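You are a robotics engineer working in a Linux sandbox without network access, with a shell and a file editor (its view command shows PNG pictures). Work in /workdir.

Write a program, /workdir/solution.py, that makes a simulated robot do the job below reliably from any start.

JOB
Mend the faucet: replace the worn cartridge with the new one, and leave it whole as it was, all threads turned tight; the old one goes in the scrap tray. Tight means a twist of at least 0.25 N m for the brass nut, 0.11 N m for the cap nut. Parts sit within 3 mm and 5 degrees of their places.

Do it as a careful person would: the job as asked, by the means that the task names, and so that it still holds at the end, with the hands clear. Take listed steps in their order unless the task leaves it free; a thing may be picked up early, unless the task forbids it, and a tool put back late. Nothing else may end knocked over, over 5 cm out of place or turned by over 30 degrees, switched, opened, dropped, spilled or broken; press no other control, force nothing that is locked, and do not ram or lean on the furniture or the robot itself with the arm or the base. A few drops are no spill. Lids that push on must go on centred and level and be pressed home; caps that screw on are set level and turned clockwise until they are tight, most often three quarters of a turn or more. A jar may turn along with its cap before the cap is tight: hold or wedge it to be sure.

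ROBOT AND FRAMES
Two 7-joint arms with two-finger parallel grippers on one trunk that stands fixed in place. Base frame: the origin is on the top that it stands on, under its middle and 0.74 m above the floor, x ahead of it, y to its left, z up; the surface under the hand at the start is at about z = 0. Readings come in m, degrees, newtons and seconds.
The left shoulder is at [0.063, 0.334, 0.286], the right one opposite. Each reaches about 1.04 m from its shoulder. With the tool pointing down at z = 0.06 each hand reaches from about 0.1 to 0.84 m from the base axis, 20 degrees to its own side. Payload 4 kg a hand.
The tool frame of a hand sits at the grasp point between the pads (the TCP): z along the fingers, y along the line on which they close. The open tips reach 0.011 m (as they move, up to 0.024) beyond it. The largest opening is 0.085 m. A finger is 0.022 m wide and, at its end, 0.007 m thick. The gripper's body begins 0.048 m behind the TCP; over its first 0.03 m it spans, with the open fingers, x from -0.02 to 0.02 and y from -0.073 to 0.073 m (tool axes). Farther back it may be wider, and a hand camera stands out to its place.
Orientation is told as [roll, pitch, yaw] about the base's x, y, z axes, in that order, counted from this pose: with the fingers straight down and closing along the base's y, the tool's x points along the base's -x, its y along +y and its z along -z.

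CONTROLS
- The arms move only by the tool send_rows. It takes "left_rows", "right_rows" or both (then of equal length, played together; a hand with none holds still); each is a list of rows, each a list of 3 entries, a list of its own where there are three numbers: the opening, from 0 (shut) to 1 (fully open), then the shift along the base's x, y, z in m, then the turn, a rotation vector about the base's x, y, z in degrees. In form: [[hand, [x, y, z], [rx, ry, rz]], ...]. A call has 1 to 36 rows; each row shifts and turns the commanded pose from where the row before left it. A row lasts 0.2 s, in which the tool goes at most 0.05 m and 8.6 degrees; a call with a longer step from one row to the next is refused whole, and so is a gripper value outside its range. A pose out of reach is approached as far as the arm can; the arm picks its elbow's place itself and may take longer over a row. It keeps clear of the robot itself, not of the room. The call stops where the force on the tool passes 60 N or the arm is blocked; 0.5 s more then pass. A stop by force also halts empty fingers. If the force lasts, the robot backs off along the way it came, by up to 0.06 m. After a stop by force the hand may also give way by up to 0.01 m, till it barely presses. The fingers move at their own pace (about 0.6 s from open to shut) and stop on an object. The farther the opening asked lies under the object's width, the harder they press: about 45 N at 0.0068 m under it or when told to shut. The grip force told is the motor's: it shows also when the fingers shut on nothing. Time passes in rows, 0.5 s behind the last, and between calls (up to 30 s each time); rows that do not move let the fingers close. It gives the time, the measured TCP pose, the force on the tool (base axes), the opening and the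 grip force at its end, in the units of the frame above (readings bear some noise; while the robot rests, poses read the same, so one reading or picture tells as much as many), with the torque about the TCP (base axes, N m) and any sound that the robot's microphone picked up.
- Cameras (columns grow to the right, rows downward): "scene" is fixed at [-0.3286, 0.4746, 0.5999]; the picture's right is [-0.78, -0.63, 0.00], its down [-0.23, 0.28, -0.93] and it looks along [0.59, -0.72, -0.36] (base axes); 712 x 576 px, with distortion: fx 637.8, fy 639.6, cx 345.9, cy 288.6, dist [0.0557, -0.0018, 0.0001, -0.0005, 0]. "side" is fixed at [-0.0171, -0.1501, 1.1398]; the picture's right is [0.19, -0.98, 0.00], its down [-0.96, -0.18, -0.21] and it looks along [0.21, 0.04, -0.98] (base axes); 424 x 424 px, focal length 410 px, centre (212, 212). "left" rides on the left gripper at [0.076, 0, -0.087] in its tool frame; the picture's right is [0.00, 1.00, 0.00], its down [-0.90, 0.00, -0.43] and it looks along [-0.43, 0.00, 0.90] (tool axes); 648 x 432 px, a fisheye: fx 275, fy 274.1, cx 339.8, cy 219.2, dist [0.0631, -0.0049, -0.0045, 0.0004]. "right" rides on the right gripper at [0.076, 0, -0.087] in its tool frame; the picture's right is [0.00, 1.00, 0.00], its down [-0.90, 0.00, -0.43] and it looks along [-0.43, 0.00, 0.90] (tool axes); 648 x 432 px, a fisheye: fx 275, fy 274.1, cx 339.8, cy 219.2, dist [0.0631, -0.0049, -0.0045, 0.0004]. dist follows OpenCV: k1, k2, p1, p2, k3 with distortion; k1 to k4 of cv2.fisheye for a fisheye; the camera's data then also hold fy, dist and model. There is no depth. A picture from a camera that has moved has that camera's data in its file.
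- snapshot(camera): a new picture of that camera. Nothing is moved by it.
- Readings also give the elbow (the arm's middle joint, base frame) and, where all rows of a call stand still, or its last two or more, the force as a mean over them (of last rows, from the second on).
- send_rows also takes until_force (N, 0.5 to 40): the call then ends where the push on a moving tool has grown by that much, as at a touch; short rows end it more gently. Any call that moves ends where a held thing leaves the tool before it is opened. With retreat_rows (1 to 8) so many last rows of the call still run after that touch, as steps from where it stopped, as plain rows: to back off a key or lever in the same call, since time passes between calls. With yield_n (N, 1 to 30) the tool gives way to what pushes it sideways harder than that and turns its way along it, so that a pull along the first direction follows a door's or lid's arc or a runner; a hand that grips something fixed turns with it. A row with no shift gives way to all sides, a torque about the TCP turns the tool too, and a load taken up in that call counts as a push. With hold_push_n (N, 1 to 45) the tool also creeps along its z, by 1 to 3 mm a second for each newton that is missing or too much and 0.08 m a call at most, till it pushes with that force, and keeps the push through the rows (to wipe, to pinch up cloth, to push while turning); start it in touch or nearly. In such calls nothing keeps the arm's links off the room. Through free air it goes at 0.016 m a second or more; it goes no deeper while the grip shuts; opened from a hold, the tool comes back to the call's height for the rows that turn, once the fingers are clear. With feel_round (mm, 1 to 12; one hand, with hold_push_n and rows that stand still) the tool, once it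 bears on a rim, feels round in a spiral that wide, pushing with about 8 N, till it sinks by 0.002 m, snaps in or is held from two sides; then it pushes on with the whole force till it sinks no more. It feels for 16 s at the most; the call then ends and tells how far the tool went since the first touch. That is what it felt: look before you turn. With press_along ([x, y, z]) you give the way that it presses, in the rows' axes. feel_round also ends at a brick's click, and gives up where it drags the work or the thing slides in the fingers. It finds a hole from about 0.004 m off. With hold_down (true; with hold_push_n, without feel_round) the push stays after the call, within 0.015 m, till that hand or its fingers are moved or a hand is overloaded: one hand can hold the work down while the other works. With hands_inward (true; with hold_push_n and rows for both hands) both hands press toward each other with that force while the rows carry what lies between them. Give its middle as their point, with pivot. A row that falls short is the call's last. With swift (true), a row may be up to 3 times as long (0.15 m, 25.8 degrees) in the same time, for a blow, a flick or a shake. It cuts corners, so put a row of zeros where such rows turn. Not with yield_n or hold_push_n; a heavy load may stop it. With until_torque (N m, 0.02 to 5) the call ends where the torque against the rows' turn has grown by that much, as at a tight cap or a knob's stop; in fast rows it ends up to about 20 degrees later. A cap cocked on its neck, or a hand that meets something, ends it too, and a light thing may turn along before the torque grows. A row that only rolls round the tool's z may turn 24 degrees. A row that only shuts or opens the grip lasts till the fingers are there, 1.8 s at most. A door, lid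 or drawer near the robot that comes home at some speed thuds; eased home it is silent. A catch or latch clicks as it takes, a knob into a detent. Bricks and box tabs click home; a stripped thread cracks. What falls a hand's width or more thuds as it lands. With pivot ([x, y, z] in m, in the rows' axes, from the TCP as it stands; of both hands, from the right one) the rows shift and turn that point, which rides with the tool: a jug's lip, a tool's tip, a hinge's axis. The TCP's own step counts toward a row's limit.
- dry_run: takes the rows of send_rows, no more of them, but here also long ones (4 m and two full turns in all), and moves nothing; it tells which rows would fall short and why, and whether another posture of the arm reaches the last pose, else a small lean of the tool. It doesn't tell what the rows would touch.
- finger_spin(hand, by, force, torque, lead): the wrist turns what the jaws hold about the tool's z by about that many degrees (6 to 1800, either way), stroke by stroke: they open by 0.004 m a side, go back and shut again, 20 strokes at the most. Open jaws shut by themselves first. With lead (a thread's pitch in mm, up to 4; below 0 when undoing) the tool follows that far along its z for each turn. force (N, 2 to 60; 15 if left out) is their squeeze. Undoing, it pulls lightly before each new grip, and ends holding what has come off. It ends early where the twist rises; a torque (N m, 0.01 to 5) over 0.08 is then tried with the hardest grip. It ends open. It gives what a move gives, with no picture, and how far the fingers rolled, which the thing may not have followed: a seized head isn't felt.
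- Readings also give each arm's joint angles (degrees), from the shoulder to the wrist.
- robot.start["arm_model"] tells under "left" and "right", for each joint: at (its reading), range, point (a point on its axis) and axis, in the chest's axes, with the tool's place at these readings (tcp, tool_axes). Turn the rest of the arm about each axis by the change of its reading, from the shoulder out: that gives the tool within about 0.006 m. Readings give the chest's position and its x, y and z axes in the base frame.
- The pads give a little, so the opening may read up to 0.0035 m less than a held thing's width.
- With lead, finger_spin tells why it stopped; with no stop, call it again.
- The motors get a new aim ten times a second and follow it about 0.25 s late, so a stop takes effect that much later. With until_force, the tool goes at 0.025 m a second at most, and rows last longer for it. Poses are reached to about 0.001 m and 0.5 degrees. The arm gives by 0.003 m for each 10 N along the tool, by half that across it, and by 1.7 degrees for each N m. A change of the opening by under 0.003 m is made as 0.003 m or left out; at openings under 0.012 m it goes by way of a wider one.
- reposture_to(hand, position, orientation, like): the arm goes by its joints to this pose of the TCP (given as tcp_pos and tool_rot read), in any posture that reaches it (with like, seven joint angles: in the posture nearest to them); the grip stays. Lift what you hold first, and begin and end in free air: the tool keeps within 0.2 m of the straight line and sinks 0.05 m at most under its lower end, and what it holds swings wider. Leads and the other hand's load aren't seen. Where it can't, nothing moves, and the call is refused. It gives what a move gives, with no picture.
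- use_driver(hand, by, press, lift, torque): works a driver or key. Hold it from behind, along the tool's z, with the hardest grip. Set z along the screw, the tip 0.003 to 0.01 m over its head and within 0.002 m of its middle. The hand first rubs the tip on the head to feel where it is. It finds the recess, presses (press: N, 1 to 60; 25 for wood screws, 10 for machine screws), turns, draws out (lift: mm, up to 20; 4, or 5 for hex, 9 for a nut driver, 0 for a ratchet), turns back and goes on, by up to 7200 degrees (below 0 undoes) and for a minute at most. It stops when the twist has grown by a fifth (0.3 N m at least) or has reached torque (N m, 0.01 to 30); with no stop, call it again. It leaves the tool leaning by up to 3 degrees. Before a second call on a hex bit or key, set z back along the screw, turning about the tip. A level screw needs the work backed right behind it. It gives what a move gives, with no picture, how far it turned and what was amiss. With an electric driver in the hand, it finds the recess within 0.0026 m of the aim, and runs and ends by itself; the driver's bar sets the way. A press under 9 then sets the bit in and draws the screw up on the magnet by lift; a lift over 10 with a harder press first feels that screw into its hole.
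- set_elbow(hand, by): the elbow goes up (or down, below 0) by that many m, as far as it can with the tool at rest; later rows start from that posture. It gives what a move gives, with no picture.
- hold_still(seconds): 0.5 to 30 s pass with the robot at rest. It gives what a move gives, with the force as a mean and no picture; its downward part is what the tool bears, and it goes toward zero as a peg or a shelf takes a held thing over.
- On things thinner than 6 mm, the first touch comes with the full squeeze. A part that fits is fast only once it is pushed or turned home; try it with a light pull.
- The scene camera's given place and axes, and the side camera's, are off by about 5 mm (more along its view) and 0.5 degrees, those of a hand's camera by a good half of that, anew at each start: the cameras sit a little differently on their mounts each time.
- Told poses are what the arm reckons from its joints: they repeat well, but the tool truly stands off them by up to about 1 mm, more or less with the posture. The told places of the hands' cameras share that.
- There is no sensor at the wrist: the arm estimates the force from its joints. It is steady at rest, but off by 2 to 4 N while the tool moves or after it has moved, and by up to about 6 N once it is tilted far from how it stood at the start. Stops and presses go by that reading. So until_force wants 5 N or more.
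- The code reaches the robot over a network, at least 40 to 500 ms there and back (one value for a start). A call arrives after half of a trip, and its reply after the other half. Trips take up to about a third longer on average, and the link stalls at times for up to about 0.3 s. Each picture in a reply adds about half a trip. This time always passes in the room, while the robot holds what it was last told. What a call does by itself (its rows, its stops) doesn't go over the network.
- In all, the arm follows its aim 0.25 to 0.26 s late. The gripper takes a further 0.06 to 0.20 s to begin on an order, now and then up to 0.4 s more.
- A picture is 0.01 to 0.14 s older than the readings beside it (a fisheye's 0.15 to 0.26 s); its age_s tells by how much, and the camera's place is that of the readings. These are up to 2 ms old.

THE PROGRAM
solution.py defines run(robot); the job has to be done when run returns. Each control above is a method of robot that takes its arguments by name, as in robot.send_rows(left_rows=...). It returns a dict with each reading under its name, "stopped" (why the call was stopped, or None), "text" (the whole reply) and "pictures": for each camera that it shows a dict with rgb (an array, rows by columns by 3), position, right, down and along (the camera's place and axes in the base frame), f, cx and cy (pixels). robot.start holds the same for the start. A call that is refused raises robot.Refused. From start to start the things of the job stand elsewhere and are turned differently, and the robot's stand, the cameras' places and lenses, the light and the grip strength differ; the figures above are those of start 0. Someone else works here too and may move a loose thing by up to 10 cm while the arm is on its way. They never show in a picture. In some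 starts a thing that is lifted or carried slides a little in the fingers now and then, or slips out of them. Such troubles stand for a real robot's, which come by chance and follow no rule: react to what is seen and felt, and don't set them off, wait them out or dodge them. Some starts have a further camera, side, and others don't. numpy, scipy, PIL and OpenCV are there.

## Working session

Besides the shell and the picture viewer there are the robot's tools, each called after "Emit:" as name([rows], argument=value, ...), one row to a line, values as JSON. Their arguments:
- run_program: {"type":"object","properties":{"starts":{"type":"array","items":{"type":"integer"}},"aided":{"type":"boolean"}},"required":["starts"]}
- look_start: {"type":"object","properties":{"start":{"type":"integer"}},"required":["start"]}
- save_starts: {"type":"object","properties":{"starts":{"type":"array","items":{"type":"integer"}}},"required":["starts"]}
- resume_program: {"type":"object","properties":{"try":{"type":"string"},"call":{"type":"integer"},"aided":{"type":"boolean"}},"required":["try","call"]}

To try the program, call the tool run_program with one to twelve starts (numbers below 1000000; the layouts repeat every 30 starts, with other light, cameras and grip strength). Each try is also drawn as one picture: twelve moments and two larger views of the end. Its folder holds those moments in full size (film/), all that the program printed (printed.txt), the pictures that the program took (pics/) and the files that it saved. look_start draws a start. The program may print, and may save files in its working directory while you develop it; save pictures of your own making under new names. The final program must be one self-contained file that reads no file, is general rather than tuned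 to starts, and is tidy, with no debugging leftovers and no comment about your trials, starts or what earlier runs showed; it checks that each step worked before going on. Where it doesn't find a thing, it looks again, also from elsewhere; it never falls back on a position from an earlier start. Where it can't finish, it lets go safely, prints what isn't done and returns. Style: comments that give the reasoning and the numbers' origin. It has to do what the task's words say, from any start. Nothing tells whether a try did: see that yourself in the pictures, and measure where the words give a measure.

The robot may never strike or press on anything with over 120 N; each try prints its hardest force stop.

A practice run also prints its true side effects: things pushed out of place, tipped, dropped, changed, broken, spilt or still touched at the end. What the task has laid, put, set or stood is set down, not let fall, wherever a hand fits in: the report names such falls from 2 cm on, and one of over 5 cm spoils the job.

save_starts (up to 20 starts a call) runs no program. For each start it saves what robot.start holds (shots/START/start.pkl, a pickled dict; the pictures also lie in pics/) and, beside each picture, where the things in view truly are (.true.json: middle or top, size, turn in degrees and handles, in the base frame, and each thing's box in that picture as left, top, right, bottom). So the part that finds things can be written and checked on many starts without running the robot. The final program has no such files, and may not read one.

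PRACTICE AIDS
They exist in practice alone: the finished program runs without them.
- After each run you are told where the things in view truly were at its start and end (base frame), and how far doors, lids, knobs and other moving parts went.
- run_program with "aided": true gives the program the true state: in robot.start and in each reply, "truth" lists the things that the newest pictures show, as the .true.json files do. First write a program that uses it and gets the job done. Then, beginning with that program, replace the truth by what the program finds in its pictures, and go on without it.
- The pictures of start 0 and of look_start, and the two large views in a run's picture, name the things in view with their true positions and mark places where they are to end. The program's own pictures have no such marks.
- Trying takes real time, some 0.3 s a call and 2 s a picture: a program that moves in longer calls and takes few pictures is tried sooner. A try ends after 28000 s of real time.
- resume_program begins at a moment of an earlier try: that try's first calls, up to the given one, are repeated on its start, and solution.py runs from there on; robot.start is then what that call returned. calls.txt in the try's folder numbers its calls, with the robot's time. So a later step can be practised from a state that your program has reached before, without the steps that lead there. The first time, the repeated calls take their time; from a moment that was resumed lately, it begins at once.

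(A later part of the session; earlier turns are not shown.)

```bash
cd /workdir && sed -n 285,305p src/50_job.py; cat src/40_bench.py; cat src/35_find.py
```

```text
        raise Trouble("it does not stay upright where it was seen")

    def plan_turn(self, part, place, look_ahead=True):
        """For a fallen part: the cost of standing it up, the tool's pose to grip it and the one to let it go in.

        Near the bench the hand tilts by some 65 degrees either way, and not in
        every direction. So a part is let go leaning, to tip upright by itself;
        where that can't be done at once, it is first laid the way that suits.
        """
        # A tilted hand needs its length of room, and the wrist bends farther the farther out it is.
        spots = [self.bench.free_spot(part, self.arm.shoulder, out, out + 0.1, room=0.25) for out in (0.42, 0.52, 0.62)]
        across, width = part.grip_across(place)
        waist, grips = placed(place, part.waist), []
        room = min(placed(part.resting(place[:3, :3]), part.waist)[2] - 0.002, 0.012)
        for yaw in bearing(across) + np.array([-90, 90]):
            for tilt in range(-54, 67, 12):
                held = np.linalg.inv(pinching(waist, room, width, yaw, tilt)) @ place
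                cost, grasp = self.easiest(part, alike(part, place), held)
                if grasp is not None and headroom(grasp, width + 0.02) > 0.002:
                    grips.append((cost, grasp, held))



# ---------------------------------------------------------------------------
# Room on the bench
# ---------------------------------------------------------------------------

def hand_balls(gap):
    """(x, y, z, radius) of balls that stand for the gripper, its camera and the wrist, in the tool's frame.

    Fingers, body and camera follow the gripper's stated sizes; the rest is as the fixed cameras show it.
    """
    tip = tip_reach(gap)
    half = [(x, gap / 2 + 0.004, tip - 0.005, 0.006) for x in (-0.006, 0.006)]
    half += [(0, gap / 2 + 0.004, tip - 0.016, 0.011), (0, gap / 2 + 0.01, tip - 0.035, 0.017),
             (0, gap / 5 + 0.036, -0.045, 0.022), (0.055, 0.03, -0.155, 0.022), (0.074, 0.012, -0.102, 0.022)]
    middle = [(0, 0, -0.085, 0.042), (0, 0, -0.13, 0.046), (0, 0, -0.19, 0.05), (0, 0, -0.25, 0.05),
              (0.055, 0, -0.11, 0.02), (-0.035, 0, -0.115, 0.025)]
    return np.vstack([half, np.multiply(half, [1, -1, 1, 1]), middle])


def carried(pose, balls):
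    balls = np.asarray(balls, float)
    return np.c_[placed(pose, balls[:, :3]), balls[:, 3]]


def headroom(pose, gap):
    """The height of the hand's lowest point."""
    balls = carried(pose, hand_balls(gap))
    return (balls[:, 2] - balls[:, 3]).min()


def block(pose, top, radius=0.0, half=(0.0, 0.0)):
    """Something that stands on the bench: a rectangle round a level pose, with a rounded margin, up to top."""
    return (*pose[:2, 3], *pose[:2, 0], *half, radius, top)


def distances(blocks, points):
    """From each of the blocks to each of the points."""
    x, y, cos, sin, half_x, half_y, radius, top = np.reshape(blocks, (-1, 8)).T[:, :, None]
    x, y = points[:, 0] - x, points[:, 1] - y
    beside = np.hypot(np.maximum(np.abs(x * cos + y * sin) - half_x, 0),
                      np.maximum(np.abs(y * cos - x * sin) - half_y, 0))
    return np.hypot(np.maximum(beside - radius, 0), np.maximum(points[:, 2] - top, 0))


# The pole between the arms and its foot.
MAST = block(frame([-0.01, 0, 0]), 2.0, 0.045, (0.055, 0))


class Bench:
    """Where the job's things are, and where there is room between them.

    Whatever was never seen to be bare bench and is none of the job's things is
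    taken to be as tall as the tallest thing there, the leaflet.
    """

    CELL, TALL, MARGIN = 0.005, 0.27, 0.025

    def __init__(self, faucet, obstacles):
        self.faucet, self.tray = faucet, None
        self.places = {part: self.home(part) for part in (CAP, LEVER, DOME, NUT, WORN)}
        self.obstacles = obstacles
        self.cells = bench_points(self.CELL)
        self.shown, self.bare = np.zeros((2, *self.cells.shape[:2]))
        self.known = np.zeros(self.cells.shape[:2], bool)
        self.to_strange = np.zeros(self.cells.shape[:2])

    def home(self, part):
        return shifted(self.faucet, part.seat * UP)

    def on_faucet(self, pose):
        return level_distance(pose, self.faucet) < 0.01

    def on_slab(self, points):
        return (np.abs(placed(np.linalg.inv(self.faucet), points)[..., :2] - [0.04, 0]) < (0.11, 0.07)).all(-1)

    def in_tray(self, points, margin=0.0):
        return (np.abs(placed(np.linalg.inv(self.tray), points)[..., :2]) < np.subtract(TRAY_HALF, margin)).all(-1)

    def grounded(self, points):
        """The points set on the bench, the slab or the tray's floor."""
        return points * [1, 1, 0] + (SLAB_TOP * self.on_slab(points) + TRAY_FLOOR * self.in_tray(points))[..., None] * UP

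    def bulk(self, without):
        """The balls of all parts but one."""
        return np.vstack([carried(place, part.balls) for part, place in self.places.items() if part is not without])

    def supports(self, part, points):
        """Those of the points where a loose part could be, grounded. No part is thinner than 14 mm."""
        taken = [block(frame(point), 1.0) for point in (self.faucet[:3, 3], *self.bulk(without=part)[:, :3])]
        return self.grounded(points[(self.from_strange(points) > -0.03) & (distances(taken, points).min(0) > 0.014)])

    def missed(self, view):
        """The loose parts that a view from afar should show at their places, and doesn't."""
        return [part for part, place in self.places.items()
                if not self.on_faucet(place) and view.shows(place[:3, 3])
                and sought(view, part.shape, place, 0.015)[1] < 0.4]

    def newest(self, view, before, part, refuted):
        """Where a view has the most of a part's colour that an earlier one from its pose had not, and how solidly.

        The other parts, the faucet's head and the refuted points are left out, with 12 mm for their shadows.
        """
        points = self.grounded(self.cells) + 0.015 * UP
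        known = [self.bulk(without=part)] + [carried(self.home(each), each.balls) for each in (CAP, LEVER, DOME, WORN)]
        known = np.vstack(known + [[*point, part.radius] for point in refuted]) + [0, 0, 0, 0.012]
        new = view.tinted(part.tint, points) & ~view.is_bare(points) & view.has_changed(before, points)
        new &= ~view.is_behind(known, points) & (self.to_strange > -0.03)
        return peak(ndimage.gaussian_filter(new.astype(float), 0.6 * part.radius / self.CELL), points)

    def blocks(self, without=None, at_faucet=False):
        """The known things but for one part; the faucet itself is left out for work on it."""
        blocks = [MAST, *self.obstacles]
        if not at_faucet:
            blocks += [block(self.faucet @ frame([0.04, 0, 0]), SLAB_TOP, half=(0.11, 0.07)),
                       block(self.faucet, 0.142, 0.029),
                       block(self.faucet @ frame([0.075, 0, 0]), 0.13, 0.014, (0.075, 0))]  # the spout
        if self.tray is not None:
            x, y = TRAY_HALF
            for side in (-1, 1):
                blocks += [block(self.tray @ frame([side * x, 0, 0]), TRAY_RIM, half=(0, y)),
                           block(self.tray @ frame([0, side * y, 0]), TRAY_RIM, half=(x, 0))]
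        for part, place in self.places.items():
            if part is not without and not (at_faucet and self.on_faucet(place)):
                blocks += [block(frame(ball[:3]), ball[2] + ball[3], ball[3]) for ball in carried(place, part.balls)]
        return blocks

    def note(self, *views):
        """Takes in what the views show of the bare bench."""
        for view in views:
            shown = view.shows(self.cells)
            self.shown += shown
            self.bare += shown & (sampled(view.bare, view.project(self.cells)) > 0.5)
        cells = self.cells.reshape(-1, 3)
        known = distances(self.blocks(), cells).min(0) < self.MARGIN  # with their shadows
        if self.tray is not None:
            known |= self.in_tray(cells)
        self.known |= known.reshape(self.known.shape)
        strange = (self.bare < np.maximum(2, 0.2 * self.shown)) & ~self.known
        strange = ndimage.binary_opening(strange, np.ones((4, 4)))  # specks under 2 cm are stains and shadows
        strange[[0, -1]] = strange[:, [0, -1]] = True
        self.to_strange = self.CELL * (ndimage.distance_transform_edt(~strange)
                                       - ndimage.distance_transform_edt(strange))

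    def from_strange(self, points):
        """How far the points are from anything strange; below 0 within it."""
        beside = sampled(self.to_strange, (points[:, :2] - self.cells[0, 0, :2]) / self.CELL)
        above = points[:, 2] - self.TALL
        return np.hypot(np.maximum(beside, 0), np.maximum(above, 0)) + np.minimum(np.maximum(beside, above), 0)

    def crowding(self, blocks, hand, load=np.empty((0, 4))):
        """A cost that grows as balls come within the margin of things; 1 or more where the hand meets a known one."""
        balls = np.vstack([hand, load])
        gaps = np.vstack([distances(blocks, balls), self.from_strange(balls).clip(0)]) - balls[:, 3]
        cost = (np.maximum(self.MARGIN - gaps.min(1), 0) ** 2).sum() / self.MARGIN
        meets = gaps[:, :len(hand)].min(1) < -0.004  # the balls are a little fatter than the hand
        return cost + meets[:-1].any() + 0.2 * meets[-1]

    def free_spot(self, part, shoulder, nearest=0.33, farthest=0.55, room=0.14):
        """A place for a part, near the faucet and with room round it, at that distance from the shoulder.

        By default the hand can still come straight down on it after it has been moved by 0.1 m.
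        """
        points = self.cells[::2, ::2].reshape(-1, 3)
        x, y, _ = (points - shoulder).T
        points = points[(np.hypot(x, y) > nearest) & (np.hypot(x, y) < farthest) & (np.abs(bearing((x, y))) < 68)]
        blocks, strange = np.array(self.blocks(part)), self.from_strange(points)
        apart = distances(blocks, points)
        from_any = np.minimum(apart.min(0), strange) * ~self.in_tray(points)
        from_tall = np.minimum(apart[blocks[:, -1] > 0.045].min(0), strange)
        way = np.linalg.norm(points - self.faucet[:3, 3], axis=1)
        return frame(peak(np.minimum(from_tall, room) + 1.5 * np.minimum(from_any, 0.08) - 0.15 * way, points)[1])


# ---------------------------------------------------------------------------
# Finding things
# ---------------------------------------------------------------------------

def bench_points(cell, z=0.0):
    """All that the arm can reach of the bench, and a little more."""
    return grid((0.45, 0.72), cell) + [0.35, -0.16, z]


def peak(scores, points):
    """The highest score and its point."""
    return scores.max(), points.reshape(-1, 3)[scores.argmax()]


def find_faucet(views):
    """The faucet's likeliest frame, to about 5 mm, and a score.

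    It is where four dark dots lie like the slab's screws, with bare bench all
    round them and something black at the height of the cap. The score is about
    the share by which the dots are darker than the slab: 0.1 to 0.3.
    """
    cell = 0.002
    points = grid((0.3, 0.5), cell) + [0.32, -0.05, 0]

    def at(image, offset):
        return cv2.warpAffine(image, np.float32([[1, 0, -offset[0] / cell], [0, 1, -offset[1] / cell]]),
                              image.shape[::-1])

    dots, cap, bare = (np.zeros(points.shape[:2], np.float32) for _ in range(3))
    for view in views:
        level = points + SLAB_TOP * UP
        grey = cv2.GaussianBlur(sampled(view.rgb.mean(-1), view.project(level)) + 5, (0, 0), 0.8)
        around = np.sort([at(grey, offset) for offset in circle(0.009, 12)], 0)[1]
        darker = np.clip(1 - grey / (around + 1), 0, 0.4) * view.shows(level)
        dots += ndimage.gaussian_filter(ndimage.maximum_filter(darker, 4), 1) / len(views)
        dark = ndimage.minimum_filter(view.tinted(black, points + 0.2 * UP), 5)
        cap += ndimage.maximum_filter(dark, 7) / len(views)
        bare = np.maximum(bare, sampled(view.bare, view.project(points)) * view.shows(points))
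    margin = [[0.04 + 0.15 * x, 0.11 * y, 0] for x in (-1, 0, 1) for y in (-1, 0, 1) if x or y]
    found = []
    for yaw in range(0, 360, 2):
        turn = turned(yaw * UP)
        screws = np.mean([np.sqrt(at(dots, turn @ screw)) for screw in SCREWS], 0) ** 2
        free = np.mean([at(bare, turn @ spot) for spot in margin], 0)
        found.append((*peak(screws * np.sqrt(cap) * free * (1 - bare), points), turn))
    score, position, turn = max(found, key=first)
    return frame(position, turn), score


def calibrate(views, faucet):
    """Sets the views' camera mount right and returns the faucet's exact frame, or None.

    The views go round the faucet. A wrong mount makes screws and cap wander
    with the hand; with the right one they stand still.
    """
    mount, marks = views[0].mount, []
    for view in views:
        slab, _ = max((sought(view, SLAB, moved(faucet, [0, 0, 0, 0, 0, yaw]), 0.016) for yaw in range(-4, 5)),
                      key=second)
        cap, _ = sought(view, SEATED_CAP, shifted(faucet, CAP.seat * UP), 0.016)
        marks.append(view.project(np.vstack([placed(slab, SCREWS), placed(cap, CAP.height * UP)])))
    # The mount is off by some 3 mm, more along its view, and half a degree; the rough frame by 10 mm and 3 degrees.
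    spread = np.array([0.003, 0.003, 0.005, 0.5, 0.5, 0.5, 0.01, 0.01, 3])

    def slab_frame(numbers):
        return moved(faucet, [numbers[6], numbers[7], 0, 0, 0, numbers[8]])

    def misses(numbers):
        points = placed(slab_frame(numbers), np.vstack([SCREWS, (CAP.seat + CAP.height) * UP]))
        pixels = [view.remounted(numbers[:6]).project(points) for view in views]
        return np.r_[np.subtract(pixels, marks).ravel(), numbers / spread]

    numbers = least_squares(misses, np.zeros(9), x_scale=spread, loss="cauchy", f_scale=1.5).x
    mount[:], faucet = moved(mount, numbers[:6]), slab_frame(numbers)

    # The arm's idea of upright is a little off, so the top gets a place of its own: that is where the work is.
    def top_frame(numbers):
        return slab_frame(numbers) @ frame([numbers[9], numbers[10], 0])

    def scene(numbers):
        top = top_frame(numbers)
        return [(view.remounted(numbers[:6]), shape, pose) for view in views for shape, pose in (
            (SLAB, slab_frame(numbers)), (SEATED_CAP, shifted(top, CAP.seat * UP)),
            (CAPPED_LEVER, shifted(top, LEVER.seat * UP)))]

    numbers, shares = align(scene, [*spread, 0.001, 0.001], (3, 2, 1.5, 1.5))
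    mount[:] = moved(mount, numbers[:6])
    return top_frame(numbers) if np.reshape(shares, (-1, 3)).mean(0).min() > 0.3 else None


def find_tray(views):
    """The frame of the red rectangle of the tray's size, or None. Part of it may be hidden, so 30 % of it will do."""
    cell = 0.004
    points = bench_points(cell, TRAY_RIM)
    red = np.sum([view.tinted(bright_red, points) for view in views], 0)
    shown = np.sum([view.shows(points) for view in views], 0)
    share = (red / np.maximum(shown, min(len(views), 2))).astype(np.float32)
    found = []
    for yaw in range(0, 180, 6):
        outside = (np.abs(grid((0.11, 0.11), cell) @ turned(yaw * UP))[..., :2] - TRAY_HALF).max(-1)
        pattern = ((outside < 0) - 0.5 * ((outside > 0.008) & (outside < 0.03))) / (outside < 0).sum()
        found.append((*peak(cv2.filter2D(share, -1, pattern), points), turned(yaw * UP)))
    score, position, turn = max(found, key=first)
    return at_height(frame(position, turn), 0) if score > 0.3 else None


def find_blue(views):
    """Roughly where the new cartridge's blue body stands, or None."""
    points = bench_points(0.004, 0.025)
    blue = np.sum([view.tinted(bright_blue, points) for view in views], 0) / len(views)
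    score, position = peak(ndimage.gaussian_filter(blue, 2), points)
    return at_height(frame(position), 0) if score > 0.15 else None


def settled(view, part, pose):
    """Refines a rough pose of a part that rests on something level; also scores it, with 1 at best.

    The score is the mean of how many of its edges are found and of how well they run along the picture's.
    """
    def posed(numbers):
        return shifted(spun(pose, numbers[2], placed(pose, part.waist)), [numbers[0], numbers[1], 0])

    numbers, (share,) = align(lambda numbers: [(view, part.shape, posed(numbers))], (0.003, 0.003, 3),
                              (4, 2.5, 1.5, 1.5))
    return posed(numbers), (share + matches(view, part.shape, posed(numbers), np.zeros((1, 3)))[0]) / 2


def confirmed(view, part, pose, score):
    """Holds a fit against a view from another side; returns the mean of the two fits.

    The arm's errors set them up to 2 mm apart. More than that means a wrong height, and so a wrong lie.
    """
    other, other_score = settled(view, part, sought(view, part.shape, pose, 0.003)[0])
    apart = placed(other, part.waist) - placed(pose, part.waist)
    return shifted(pose, apart / 2), (score + other_score) / 2 - 30 * max(np.linalg.norm(apart) - 0.002, 0)


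def turns_of(part, pose, step):
    """The pose turned about the vertical, in steps that move no point of the part by more than a length."""
    if part.is_round(pose):
        return [pose]
    waist = placed(pose, part.waist)
    extent = max(np.linalg.norm(ball[:2] - waist[:2]) + ball[3] for ball in carried(pose, part.balls))
    return [spun(pose, angle, waist) for angle in np.arange(0, 360, np.degrees(step / extent))]


def guesses(view, part, lie, points):
    """The three likeliest rough poses of a part that lies in that way, with its waist over one of the points."""
    # Within a patch of 0.1 m on one level, the camera sees much the same edges of it.
    patches = np.floor((points - points.min(0)) / [0.1, 0.1, 0.001]) @ [1, 1e2, 1e4]
    found, best = [], []
    for patch in (points[patches == number] for number in np.unique(patches)):
        centre = patch.mean(0)
        for turn in turns_of(part, shifted(part.resting(lie), centre), 4 * view.pixel_at(centre)):
            bulk = carried(turn, part.balls)[:, :3] + (patch - centre)[:, None]
            shifts = (patch - centre)[view.is_bare(bulk).mean(1) < 0.3]
            if len(shifts):
                fits = matches(view, part.shape, turn, shifts, COARSE)
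                found += [(fits[k], shifted(turn, shifts[k])) for k in np.argsort(-fits)[:20]]
    for _, pose in sorted(found, key=first, reverse=True):
        if len(best) < 3 and all(level_distance(pose, other) > 0.008 for other in best):
            best.append(pose)
    return best


def is_new(view, pose):
    """Whether the cartridge at a pose is the new one. Both have the same outline, but half of its body looks blue."""
    body = placed(pose, np.vstack([circle(0.016, 12) + z * UP for z in (0.02, 0.03, 0.04)]))
    return view.tinted(bright_blue, body).mean() > 0.25


def find_loose(views, part, lies, points):
    """The likeliest pose of a part that rests on one of the points in one of the lies, and its score."""
    view = views[0]
    body = points[:, None] + circle(0.8 * part.radius, 8) + 0.015 * UP
    points = points[(view.tinted(part.tint, body) & ~view.is_bare(body)).mean(1) > 0.2]
    if not len(points):
        return None, 0.0
    found = [settled(view, part, sought(view, part.shape, pose, 3 * view.pixel_at(pose[:3, 3]))[0])
             for lie in lies for pose in guesses(view, part, lie, points)]
    found = [(pose, score) for pose, score in found if not (part is WORN and is_new(view, pose))]
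    for other in views[1:]:
        found = [confirmed(other, part, *fit) for fit in found]
    return max(found, key=second, default=(None, 0.0))


def find_on_faucet(view, part, faucet):
    """The likeliest pose of a part on the faucet's axis, home or caught higher up, and its score."""
    home = shifted(faucet, part.seat * UP)
    rises = np.arange(0, part.snag - part.seat, 0.001)[:, None] * UP
    turns = [spun(home, angle, home[:3, 3]) for angle in np.arange(0, 360, 1.5 if part is LEVER else 360)]
    fits = np.array([matches(view, part.shape, turn, rises) for turn in turns])
    turn, rise = np.unravel_index(fits.argmax(), fits.shape)
    pose, score = settled(view, part, shifted(turns[turn], rises[rise]))
    return pose, score * (level_distance(pose, home) < 0.003)


def find_in_hand(view, part, held):
    """The part's likeliest pose in the tool's frame, and the share of its edges that is found there.

    held is where it was thought to be. The pads centre it and keep it square
    to them, but it can slide and turn between them.
    """
    pinch = placed(held, part.pinch * UP)

    def posed(numbers):
        slide, drop, swing, spin = numbers
        swung = frame([pinch[0] + slide, 0, pinch[2] + drop], turned([0, swing, 0])) @ frame(-pinch)
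        return swung @ held @ frame(rotation=turned(spin * UP))

    found = []
    for drop, swing in ((0, 0), (0.003, 0), (-0.003, 0), (0.006, 0), (0, 5), (0, -5), (0, 10), (0, -10)):
        start = np.array([0, drop, swing, 0])
        numbers, (share,) = align(lambda n: [(view, part.shape, view.tool @ posed(start + n))],
                                  (0.001, 0.003, 4, 3), (6, 4, 2.5, 1.5, 1.5))
        found.append((share - 0.03 * bool(drop or swing), posed(start + numbers)))
    share, pose = max(found, key=first)
    return pose, share
```

```bash
cd /workdir && cat src/00_head.py src/10_arm.py; cat src/30_parts.py
```

```text
"""Replaces the faucet's worn cartridge.

The right arm does the work and sees with its own camera. It finds the faucet,
the new cartridge and the tray, and learns on the faucet how that camera sits.
Cap nut, lever, dome and brass nut come off and are laid on free spots of the
bench; the worn cartridge goes in the tray; the new one and the four parts go
on in the reverse order. A loose part is looked for anew before each grip and
measured in the fingers before it is fitted, so one that was moved, slid or
dropped is fetched from where it is, and stood up first if it fell over.

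Things are found by laying their known outlines on a picture's edges. Such a
fit scores from 0 to 1: a part seen from near by has 0.6 to 0.9, since some of
its edges are always faint, and chance edges have less than about 0.5.
"""
import copy
import functools
from dataclasses import dataclass
from operator import itemgetter

import cv2
import numpy as np
from scipy import ndimage
from scipy.optimize import least_squares
from scipy.spatial.transform import Rotation

first, second = itemgetter(0), itemgetter(1)

# ---------------------------------------------------------------------------
# Poses (4 x 4 matrices; metres and degrees)
# ---------------------------------------------------------------------------

UP = np.array([0.0, 0.0, 1.0])
FINGERS_DOWN = np.diag([-1.0, 1.0, -1.0])  # the tool's axes at orientation [0, 0, 0]


def turned(vector):
    return Rotation.from_rotvec(vector, degrees=True).as_matrix()


def frame(position=(0, 0, 0), rotation=np.eye(3)):
    pose = np.eye(4)
    pose[:3, :3], pose[:3, 3] = rotation, position
    return pose


def tool_pose(position, yaw, tilt=0.0):
    """Tilt turns the hand about its closing line; above 0 it raises the camera."""
    return frame(position, turned(yaw * UP) @ turned([0, tilt, 0]) @ FINGERS_DOWN)


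def shifted(pose, shift):
    return frame(pose[:3, 3] + shift, pose[:3, :3])


def at_height(pose, z):
    return shifted(pose, (z - pose[2, 3]) * UP)


def spun(pose, angle, centre):
    """The pose turned about the vertical through centre."""
    centre = np.array([centre[0], centre[1], 0.0])
    rotation = turned(angle * UP)
    return frame(centre - rotation @ centre, rotation) @ pose


def placed(pose, points):
    return np.asarray(points) @ pose[:3, :3].T + pose[:3, 3]


def turn_between(start, end):
    """The rotation vector that takes one pose's axes to the other's."""
    return Rotation.from_matrix(end[:3, :3] @ start[:3, :3].T).as_rotvec(degrees=True)


def level_distance(a, b):
    return np.linalg.norm(a[:2, 3] - b[:2, 3])


def bearing(vector):
    return np.degrees(np.arctan2(vector[1], vector[0]))


def wrapped(angle):
    return (angle + 180.0) % 360.0 - 180.0


def unit(vectors):
    return vectors / np.linalg.norm(vectors, axis=-1, keepdims=True)


def angle_between(a, b):
    return np.degrees(np.arccos(np.clip(unit(a) @ unit(b), -1, 1)))


# ---------------------------------------------------------------------------
# One arm
# ---------------------------------------------------------------------------

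WIDEST = 0.085  # the fingers' largest opening
HIGH = 0.4  # a change of posture can dip by 0.05 m; from here it stays over all that is on the bench


class Trouble(Exception):
    """A step did not work."""


class Lost(Trouble):
    """A part is not where it should be."""


class Gone(Trouble):
    """A part can't be found, or there is no room for the hand at it; to try again is of no use."""


def tip_reach(gap):
    """How far the fingertips stand beyond the TCP.

    They swing on 57 mm links, from 11 mm when open to 24 mm when shut.
    """
    return 0.011 + 0.942 * (np.sqrt(0.05715 ** 2 - (gap / 2 - 0.005) ** 2) - 0.0431)


def pinching(point, room, width, yaw, tilt):
    """The tool's pose with its pads round a point, and the fingers' lowest corners by room below that."""
    rotation = tool_pose(0, yaw, tilt)[:3, :3]
    beyond = (room - 0.011 * abs(np.sin(np.radians(tilt)))) / np.cos(np.radians(tilt))  # a finger is 22 mm wide
    return frame(point - rotation[:, 2] * (tip_reach(width) - beyond), rotation)


class Arm:
    """Moves one arm and keeps track of the pose that it was last told to take."""

    # A row's limits, with a little in hand. Rolls keep to them too: the arm
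    # swings its elbow to help with a faster one, which costs accuracy.
    STEP, TURN = 0.045, 8.3

    def __init__(self, robot, side):
        self.robot, self.side = robot, side
        self.reply = robot.start
        model = robot.start["arm_model"][side]
        points = np.array(model["point"]) + robot.start["chest position"]
        self.shoulder = np.array([points[0, 0], points[0, 1], points[1, 2]])
        self.upper_arm = np.linalg.norm(points[3] - points[1])
        self.forearm = np.linalg.norm(points[5] - points[3])
        self.hand = np.linalg.norm(np.subtract(model["tcp"], model["point"][5]))
        self.limits = np.array(model["range"])
        self.mirror = np.sign(model["axis"][0][2])  # the arms count joints 1 and 7 in opposite senses
        self.aim = self.pose
        self.gap = WIDEST
        self.holding = None  # the width of what the fingers should have between them
        self.sounds = []

    def read(self, name):
        return self.reply[f"{self.side}_{name}"]

    @property
    def pose(self):
        rotation = Rotation.from_euler("xyz", self.read("tool_rot"), degrees=True).as_matrix()
        return frame(self.read("tcp_pos"), rotation @ FINGERS_DOWN)

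    @property
    def push(self):
        """The upward force on the tool."""
        return self.read("wrist_force")[2]

    # The arm works with its elbow up. A pose is then best told by its distance
    # and bearing from the shoulder, its height, the wrist's roll and the lean
    # of the tool: paths that are straight in these keep off the arm's own
    # column and never wind the wrist beyond its range.

    def _polar(self, pose):
        offset = pose[:3, 3] - self.shoulder
        _, _, z, w = Rotation.from_matrix(pose[:3, :3] @ FINGERS_DOWN).as_quat()
        yaw = 2 * np.degrees(np.arctan2(z, w))
        lean = Rotation.from_matrix(turned(-yaw * UP) @ pose[:3, :3] @ FINGERS_DOWN).as_rotvec(degrees=True)
        roll = wrapped(yaw - bearing(offset) + 180)
        return np.array([np.hypot(*offset[:2]), bearing(offset), pose[2, 3], roll, lean[0], lean[1]])

    def _unpolar(self, polar):
        distance, direction, z, roll, lean_x, lean_y = polar
        position = self.shoulder + turned(direction * UP)[:, 0] * distance
        rotation = turned((roll + direction - 180) * UP) @ turned([lean_x, lean_y, 0]) @ FINGERS_DOWN
        return frame([position[0], position[1], z], rotation)

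    def roll_of(self, pose):
        """The wrist's roll: 0 with the camera on the far side from the shoulder."""
        return self._polar(pose)[3]

    def rolled(self, position, roll):
        """The fingers-down pose at a position with that roll."""
        return tool_pose(position, roll + bearing(np.subtract(position, self.shoulder)) - 180)

    def path(self, start, goal, step=STEP):
        """The poses, a row apart, that lead from start to goal."""
        a, b = self._polar(start), self._polar(goal)
        count = 1
        while True:
            poses = [self._unpolar(a + (b - a) * k / count) for k in range(1, count + 1)]
            excess = max(max(np.linalg.norm((q - p)[:3, 3]) / step, np.linalg.norm(turn_between(p, q)) / self.TURN)
                         for p, q in zip([start] + poses, poses))
            if excess <= 1:
                return poses
            count = max(count + 1, int(count * excess))

    def posture(self, pose):
        """The elbow-up joint angles for a pose and the forearm's two ends, or None where the arm can't take it."""
        wrist = pose[:3, 3] - self.hand * pose[:3, 2] - self.shoulder
        span, out = np.linalg.norm(wrist), np.hypot(*wrist[:2])
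        a, b = self.upper_arm, self.forearm
        elbow = np.degrees(np.arccos(np.clip((span ** 2 - a * a - b * b) / (2 * a * b), -1, 1)))
        inner = np.degrees(np.arccos(np.clip((span ** 2 + a * a - b * b) / (2 * a * span), -1, 1)))
        shoulder = angle_between(wrist, UP) - inner
        forearm = turned(bearing(wrist) * UP) @ turned([0, shoulder + elbow, 0])
        hand = forearm.T @ pose[:3, :3]
        bend = angle_between(hand[:, 2], UP)
        twist, roll = bearing(hand[:, 2]), wrapped(bearing(hand[2] * [-1, 1, 0]) - 180)
        joints = np.array([self.mirror * bearing(wrist), shoulder, 0, elbow,
                           -self.mirror * twist, bend, -self.mirror * roll])
        spare = np.minimum(joints - self.limits[:, 0], self.limits[:, 1] - joints)
        # Near the first joint's axis and with elbow or wrist straight, small moves take large swings.
        # Joints 1, 5 and 7 get wide margins, since they make up for it when the arm moves its elbow aside.
        if out < 0.13 or elbow < 25 or bend < 10 or (spare < [30, 5, 0, 0.3, 60, 5, 20]).any():
            return None
        return joints, self.shoulder + [wrist - b * forearm[:, 2], wrist]

    def _note(self, reply):
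        self.reply = reply
        self.sounds += [line for line in reply["text"].splitlines() if line.startswith("heard")]
        stopped = reply["stopped"]
        if stopped and "on the row's line" in stopped:
            self.aim = at_height(self.aim, self.pose[2, 3])
        elif stopped:
            self.aim = self.pose
        # The pads give by 3.5 mm at most, so fingers that shut farther have lost their load.
        if self.holding and (self.read("opening") < self.holding - 0.004 or "left the tool" in (stopped or "")):
            self.holding = None
            raise Lost("it slipped out of the fingers")
        return stopped

    def _play(self, poses, **options):
        """Sends a row for each pose; returns why it stopped early, or None."""
        for batch in (poses[k:k + 36] for k in range(0, len(poses), 36)):
            rows = [[self.gap / WIDEST, (q - p)[:3, 3].tolist(), turn_between(p, q).tolist()]
                    for p, q in zip([self.aim] + batch, batch)]
            reply = self.robot.send_rows(**{f"{self.side}_rows": rows}, **options)
            self.aim = batch[-1]
            if "short by" in reply["text"] and not reply["stopped"]:
                reply = dict(reply, stopped="the pose is out of reach")
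            stopped = self._note(reply)
            if stopped:
                return stopped
        return None

    def _go(self, goal, step, **options):
        for _ in range(3):
            # A still row lets the arm settle. A part that was let go a moment ago can be reported as lost.
            stopped = self._play(self.path(self.aim, goal, step) + [goal], **options)
            if "left the tool" not in (stopped or ""):
                break
        return stopped

    def move(self, goal, step=STEP):
        """Goes through free air."""
        start = self.aim
        stopped = self._go(goal, step)
        if stopped:
            if "out of reach" in stopped:
                self._go(start, step)  # from the edge of its reach, only the way back is sure to be open
            raise Trouble(f"the {self.side} arm was stopped: {stopped}")
        # Rows are relative, so the aim could drift from the robot's. Misses
        # of 0.5 mm are mere friction and count little; larger ones count in full.
        miss, turn = (self.pose - self.aim)[:3, 3], turn_between(self.aim, self.pose)
        self.aim = frame(self.aim[:3, 3] + miss ** 3 / (miss ** 2 + 0.0012 ** 2),
                         turned(turn ** 3 / (turn ** 2 + 0.7 ** 2)) @ self.aim[:3, :3])

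    def rise(self, z, step=STEP):
        if self.aim[2, 3] < z - 0.005:
            self.move(at_height(self.aim, z), step)

    def nudge(self, rise):
        """One small step up or down, in touch with something."""
        self._play([shifted(self.aim, rise * UP)])

    def lower(self, goal, within=np.inf, force=7.0, step=0.003):
        """Sinks slowly toward the goal till it touches something; tells whether it came within that height of it.

        The force is an estimate, off by up to 4 N either way while the arm
        moves. So a touch that comes too early counts only if it comes twice.
        """
        for _ in range(2):
            self._go(goal, step, until_force=force)
            if self.pose[2, 3] < goal[2, 3] + within:
                return True
        return False

    def feel(self, force=10.0):
        """Bears on a rim, feels round for the hole and goes down in it."""
        self._play([self.aim] * 2, hold_push_n=force, feel_round=4, press_along=(-UP).tolist())
        self.aim = self.pose

    def twist(self, angle, centre, rise=0.0):
        """Turns the hand about the vertical through centre, rising as it goes."""
        count = int(np.ceil(abs(angle) / self.TURN))
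        stopped = self._play([shifted(spun(self.aim, angle * k / count, centre), rise * k / count * UP)
                              for k in range(1, count + 1)])
        if stopped:
            raise Trouble(f"the turn was stopped: {stopped}")

    def set_gap(self, gap):
        self.gap, self.holding = float(np.clip(gap, 0, WIDEST)), None
        self._play([self.aim])

    def grip(self, width, squeeze=0.014):
        """Shuts on something of that width, which has to be there.

        The squeeze is the 6.8 mm to full force and the pads' give of 3.5 mm, with some to spare.
        """
        self.set_gap(width - squeeze)
        if abs(self.read("opening") - width) > 0.0035 or self.read("grasp_force") < 10:
            raise Lost(f"the fingers shut to {self.read('opening') * 1000:.0f} mm, not on it")
        self.holding = self.read("opening")

    def unfold(self, position):
        """Goes to a position high over the bench in the elbow-up posture, whatever the posture was."""
        if self.aim[2, 3] < HIGH:
            self._go(at_height(self.aim, HIGH), self.STEP)
        goal = self.rolled(position, 0)
        orientation = Rotation.from_matrix(goal[:3, :3] @ FINGERS_DOWN).as_euler("xyz", degrees=True)
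        try:
            reply = self.robot.reposture_to(hand=self.side, position=goal[:3, 3].tolist(),
                                            orientation=orientation.tolist(), like=self.posture(goal)[0].tolist())
        except self.robot.Refused:
            return self.move(goal)
        self.aim = goal
        self._note(reply)

    def keep_elbow_up(self):
        """Brings back an elbow that has wandered sideways; the third joint's angle shows that."""
        if abs(self.read("joint angles")[2]) > 35:
            self._note(self.robot.set_elbow(hand=self.side, by=0.3))


# ---------------------------------------------------------------------------
# The faucet and its parts
#
# Sizes were measured with the fingers and the hand's camera. A part's frame
# has its origin in the middle of its foot and z up its axis; the faucet's lies
# on the bench under that axis, with x along spout and handle.
# ---------------------------------------------------------------------------

# Tints are tests on the logarithm of a colour against the bench's: 0.35 is a factor of 1.4.

def black(red, green, blue):
    return (np.maximum(red, np.maximum(green, blue)) < -0.35) & ~bright_red(red, green, blue)


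def yellow(red, green, blue):
    return (green - blue > 0.3) & (red - green < 0.45) & (red > -0.3)


def bright_blue(red, green, blue):
    return (blue - red > 0.55) & (blue > -0.55)


def bright_red(red, green, blue):
    return (red - green > 0.65) & (green - blue < 0.3)


def drab(red, green, blue):
    return ~(bright_blue(red, green, blue) | bright_red(red, green, blue))


def colourless(red, green, blue):
    return drab(red, green, blue) & ~yellow(red, green, blue)


@dataclass(eq=False)
class Part:
    name: str
    width: float  # where the fingers take it
    height: float
    pinch: float  # the height of the grip's middle above its foot
    low: float  # the fingertips stay this far above its foot
    seat: float  # the height of its foot in the whole faucet
    rest: float  # how far above its seat it rests before it is turned or pressed home
    snag: float  # the highest that its foot is when it can catch on something on the way down
    shape: Shape
    balls: list  # (x, y, z, radius) of balls that stand for its bulk
    tint: object  # its colour
    lies: list  # the turns from upright with which it can come to rest
    lean: int  # let go leaning back so far, some 10 degrees short of toppling, it rights itself
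    pitch: float = 0.0  # of its thread
    tight: float = 0.0  # the twist that its thread needs
    press_gap: float = 0.0  # the gap at which the fingertips press it home

    def grasp(self, yaw, tilt=0.0):
        """The tool's pose in the part's frame."""
        return pinching(self.pinch * UP, self.pinch - self.low, self.width, yaw, tilt)

    def is_round(self, pose):
        """Whether a turn about the vertical leaves it looking the same."""
        return self.shape.bar is None and abs(pose[2, 2]) > 0.99

    def lies_like(self, pose):
        """Its lies with the same side up as at that pose."""
        return [lie for lie in self.lies if abs(lie[2, 2] - pose[2, 2]) < 0.5]

    @property
    def distinct_lies(self):
        """The lies in which it can be told from other things; the dome on its side is just a faint, straight line."""
        return [lie for lie in self.lies if not (self is DOME and lie is ON_SIDE)]

    def grip_across(self, pose):
        """The level line along which the fingers shut on it when it has fallen, and its width there."""
        if abs(pose[2, 1]) > 0.5:  # a lever on its side: only the hub's faces are free
            return pose[:3, 2], self.height
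        return pose[:3, 1], 2 * self.radius

    def resting(self, rotation):
        """Its pose with that turn, on a level top and with its waist over the origin."""
        rise, slope = rotation[2, 2], np.hypot(*rotation[2, :2])
        lowest = min(z * rise - radius * slope for radius, z in self.shape.rings)
        return at_height(frame(-rotation @ self.waist, rotation), -lowest)

    @property
    def radius(self):
        return self.shape.drums[0][0]

    @property
    def waist(self):
        """The middle of its widest drum."""
        return np.mean(self.shape.drums[0][1:3]) * UP


ANY_LIE = UPRIGHT, ON_SIDE, UPSIDE_DOWN = [turned([0, angle, 0]) for angle in (0, -90, -180)]
# A lever is nearly in balance on its hub; it also lies tipped forward, on the end of its handle.
LEVER_LIES = [UPRIGHT, turned([0, 11, 0]), UPSIDE_DOWN] + [turned([0, 7, 0]) @ turned([x, 0, 0]) for x in (-90, 90)]

CARTRIDGE = [(0.0172, 0, 0.044, 0), (0.0126, 0.044, 0.062, 0), (0.0049, 0.062, 0.088, 0), (0.0034, 0.088, 0.099, 0)]
CARTRIDGE_RINGS = [(0.0172, 0), (0.017, 0.0442), (0.0127, 0.0442), (0.0126, 0.062)]
CARTRIDGE_BALLS = [(0, 0, 0.012, 0.018), (0, 0, 0.035, 0.018), (0, 0, 0.055, 0.013), (0, 0, 0.075, 0.007),
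                   (0, 0, 0.093, 0.007)]

CAP = Part("cap nut", 0.027, 0.015, pinch=0.008, low=0.002, seat=0.189, rest=0.0045, snag=0.2,
           shape=Shape([(0.0127, 0, 0.0118, 0), (0.0105, 0, 0.0147, 0)],
                       [(0.0106, 0.0148), (0.0127, 0.0119), (0.0132, 0), (0.0034, 0)]),
           balls=[(0, 0, 0.005, 0.014)], tint=black, lies=ANY_LIE, lean=40, pitch=0.001, tight=0.11)
LEVER = Part("lever", 0.040, 0.026, pinch=0.013, low=0.003, seat=0.163, rest=0.0015, snag=0.2,
             shape=Shape([(0.0195, 0, 0.026, 0)], [(0.0196, 0.0261), (0.0056, 0.026), (0.02, 0), (0.0083, 0)],
                         bar=([0.021, -0.0076, 0.0155], [0.095, 0.0076, 0.0225])),
             balls=[(0, 0, 0.01, 0.021)] + [(x, 0, 0.017, 0.01) for x in (0.033, 0.051, 0.069, 0.087)],
             tint=colourless, lies=LEVER_LIES, lean=60, press_gap=0.018)
DOME = Part("dome", 0.055, 0.032, pinch=0.012, low=0.004, seat=0.129, rest=0.0013, snag=0.162,
            shape=Shape([(0.027, 0, 0.018, 0.023), (0.0245, 0.018, 0.026, 0.02), (0.02, 0.026, 0.031, 0.015)],
                        [(0.0274, 0), (0.0245, 0), (0.0133, 0.0322)], flanks=0),
            balls=[(0, 0, 0.008, 0.028)], tint=colourless, lies=ANY_LIE, lean=45, press_gap=0.028)
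NUT = Part("brass nut", 0.047, 0.018, pinch=0.009, low=0.002, seat=0.130, rest=0.0043, snag=0.162,
           shape=Shape([(0.0235, 0, 0.0178, 0.0211), (0.0235, 0.015, 0.0178, 0.0132)],
                       [(0.0236, 0.0178), (0.0131, 0.018), (0.0237, 0), (0.021, 0), (0.0131, 0.0149)]),
           balls=[(0, 0, 0.003, 0.024)], tint=yellow, lies=ANY_LIE, lean=50, pitch=0.0015, tight=0.25)
WORN = Part("worn cartridge", 0.025, 0.1, pinch=0.056, low=0.048, seat=0.098, rest=0.0, snag=0.142,
            shape=Shape(CARTRIDGE, CARTRIDGE_RINGS, flanks=4),
            balls=CARTRIDGE_BALLS, tint=drab, lies=[UPRIGHT, ON_SIDE], lean=10)
NEW = Part("new cartridge", 0.025, 0.1, pinch=0.056, low=0.048, seat=0.098, rest=0.0, snag=0.142,
           shape=Shape(CARTRIDGE, CARTRIDGE_RINGS + [(0.0171, 0.0068)], flanks=4),
           balls=CARTRIDGE_BALLS, tint=bright_blue, lies=[UPRIGHT, ON_SIDE], lean=10)

THREAD = 1080  # both nuts have three turns from first bite to seat

# The faucet stands on a slab of 0.22 by 0.14 m with a dark screw in each corner.
SLAB_TOP = 0.03
SCREWS = np.array([[x, y, SLAB_TOP] for x in (-0.055, 0.135) for y in (-0.055, 0.055)])
SLAB = Shape([(0.028, SLAB_TOP, 0.16, 0), (0.021, 0.16, 0.204, 0)], [(0.004, z, x, y) for x, y, z in SCREWS], flanks=0)
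# The cap's foot merges with its own image in the chrome, and the cap hides the lever's hole.
SEATED_CAP = Shape(CAP.shape.drums, CAP.shape.rings[:2], flanks=0)
CAPPED_LEVER = Shape([(0.0135, 0.026, 0.041, 0), *LEVER.shape.drums], [(0.0195, 0.026)], 0, LEVER.shape.bar)

TRAY_HALF, TRAY_RIM, TRAY_FLOOR = (0.065, 0.055), 0.032, 0.004  # half its length and width, and two heights
```

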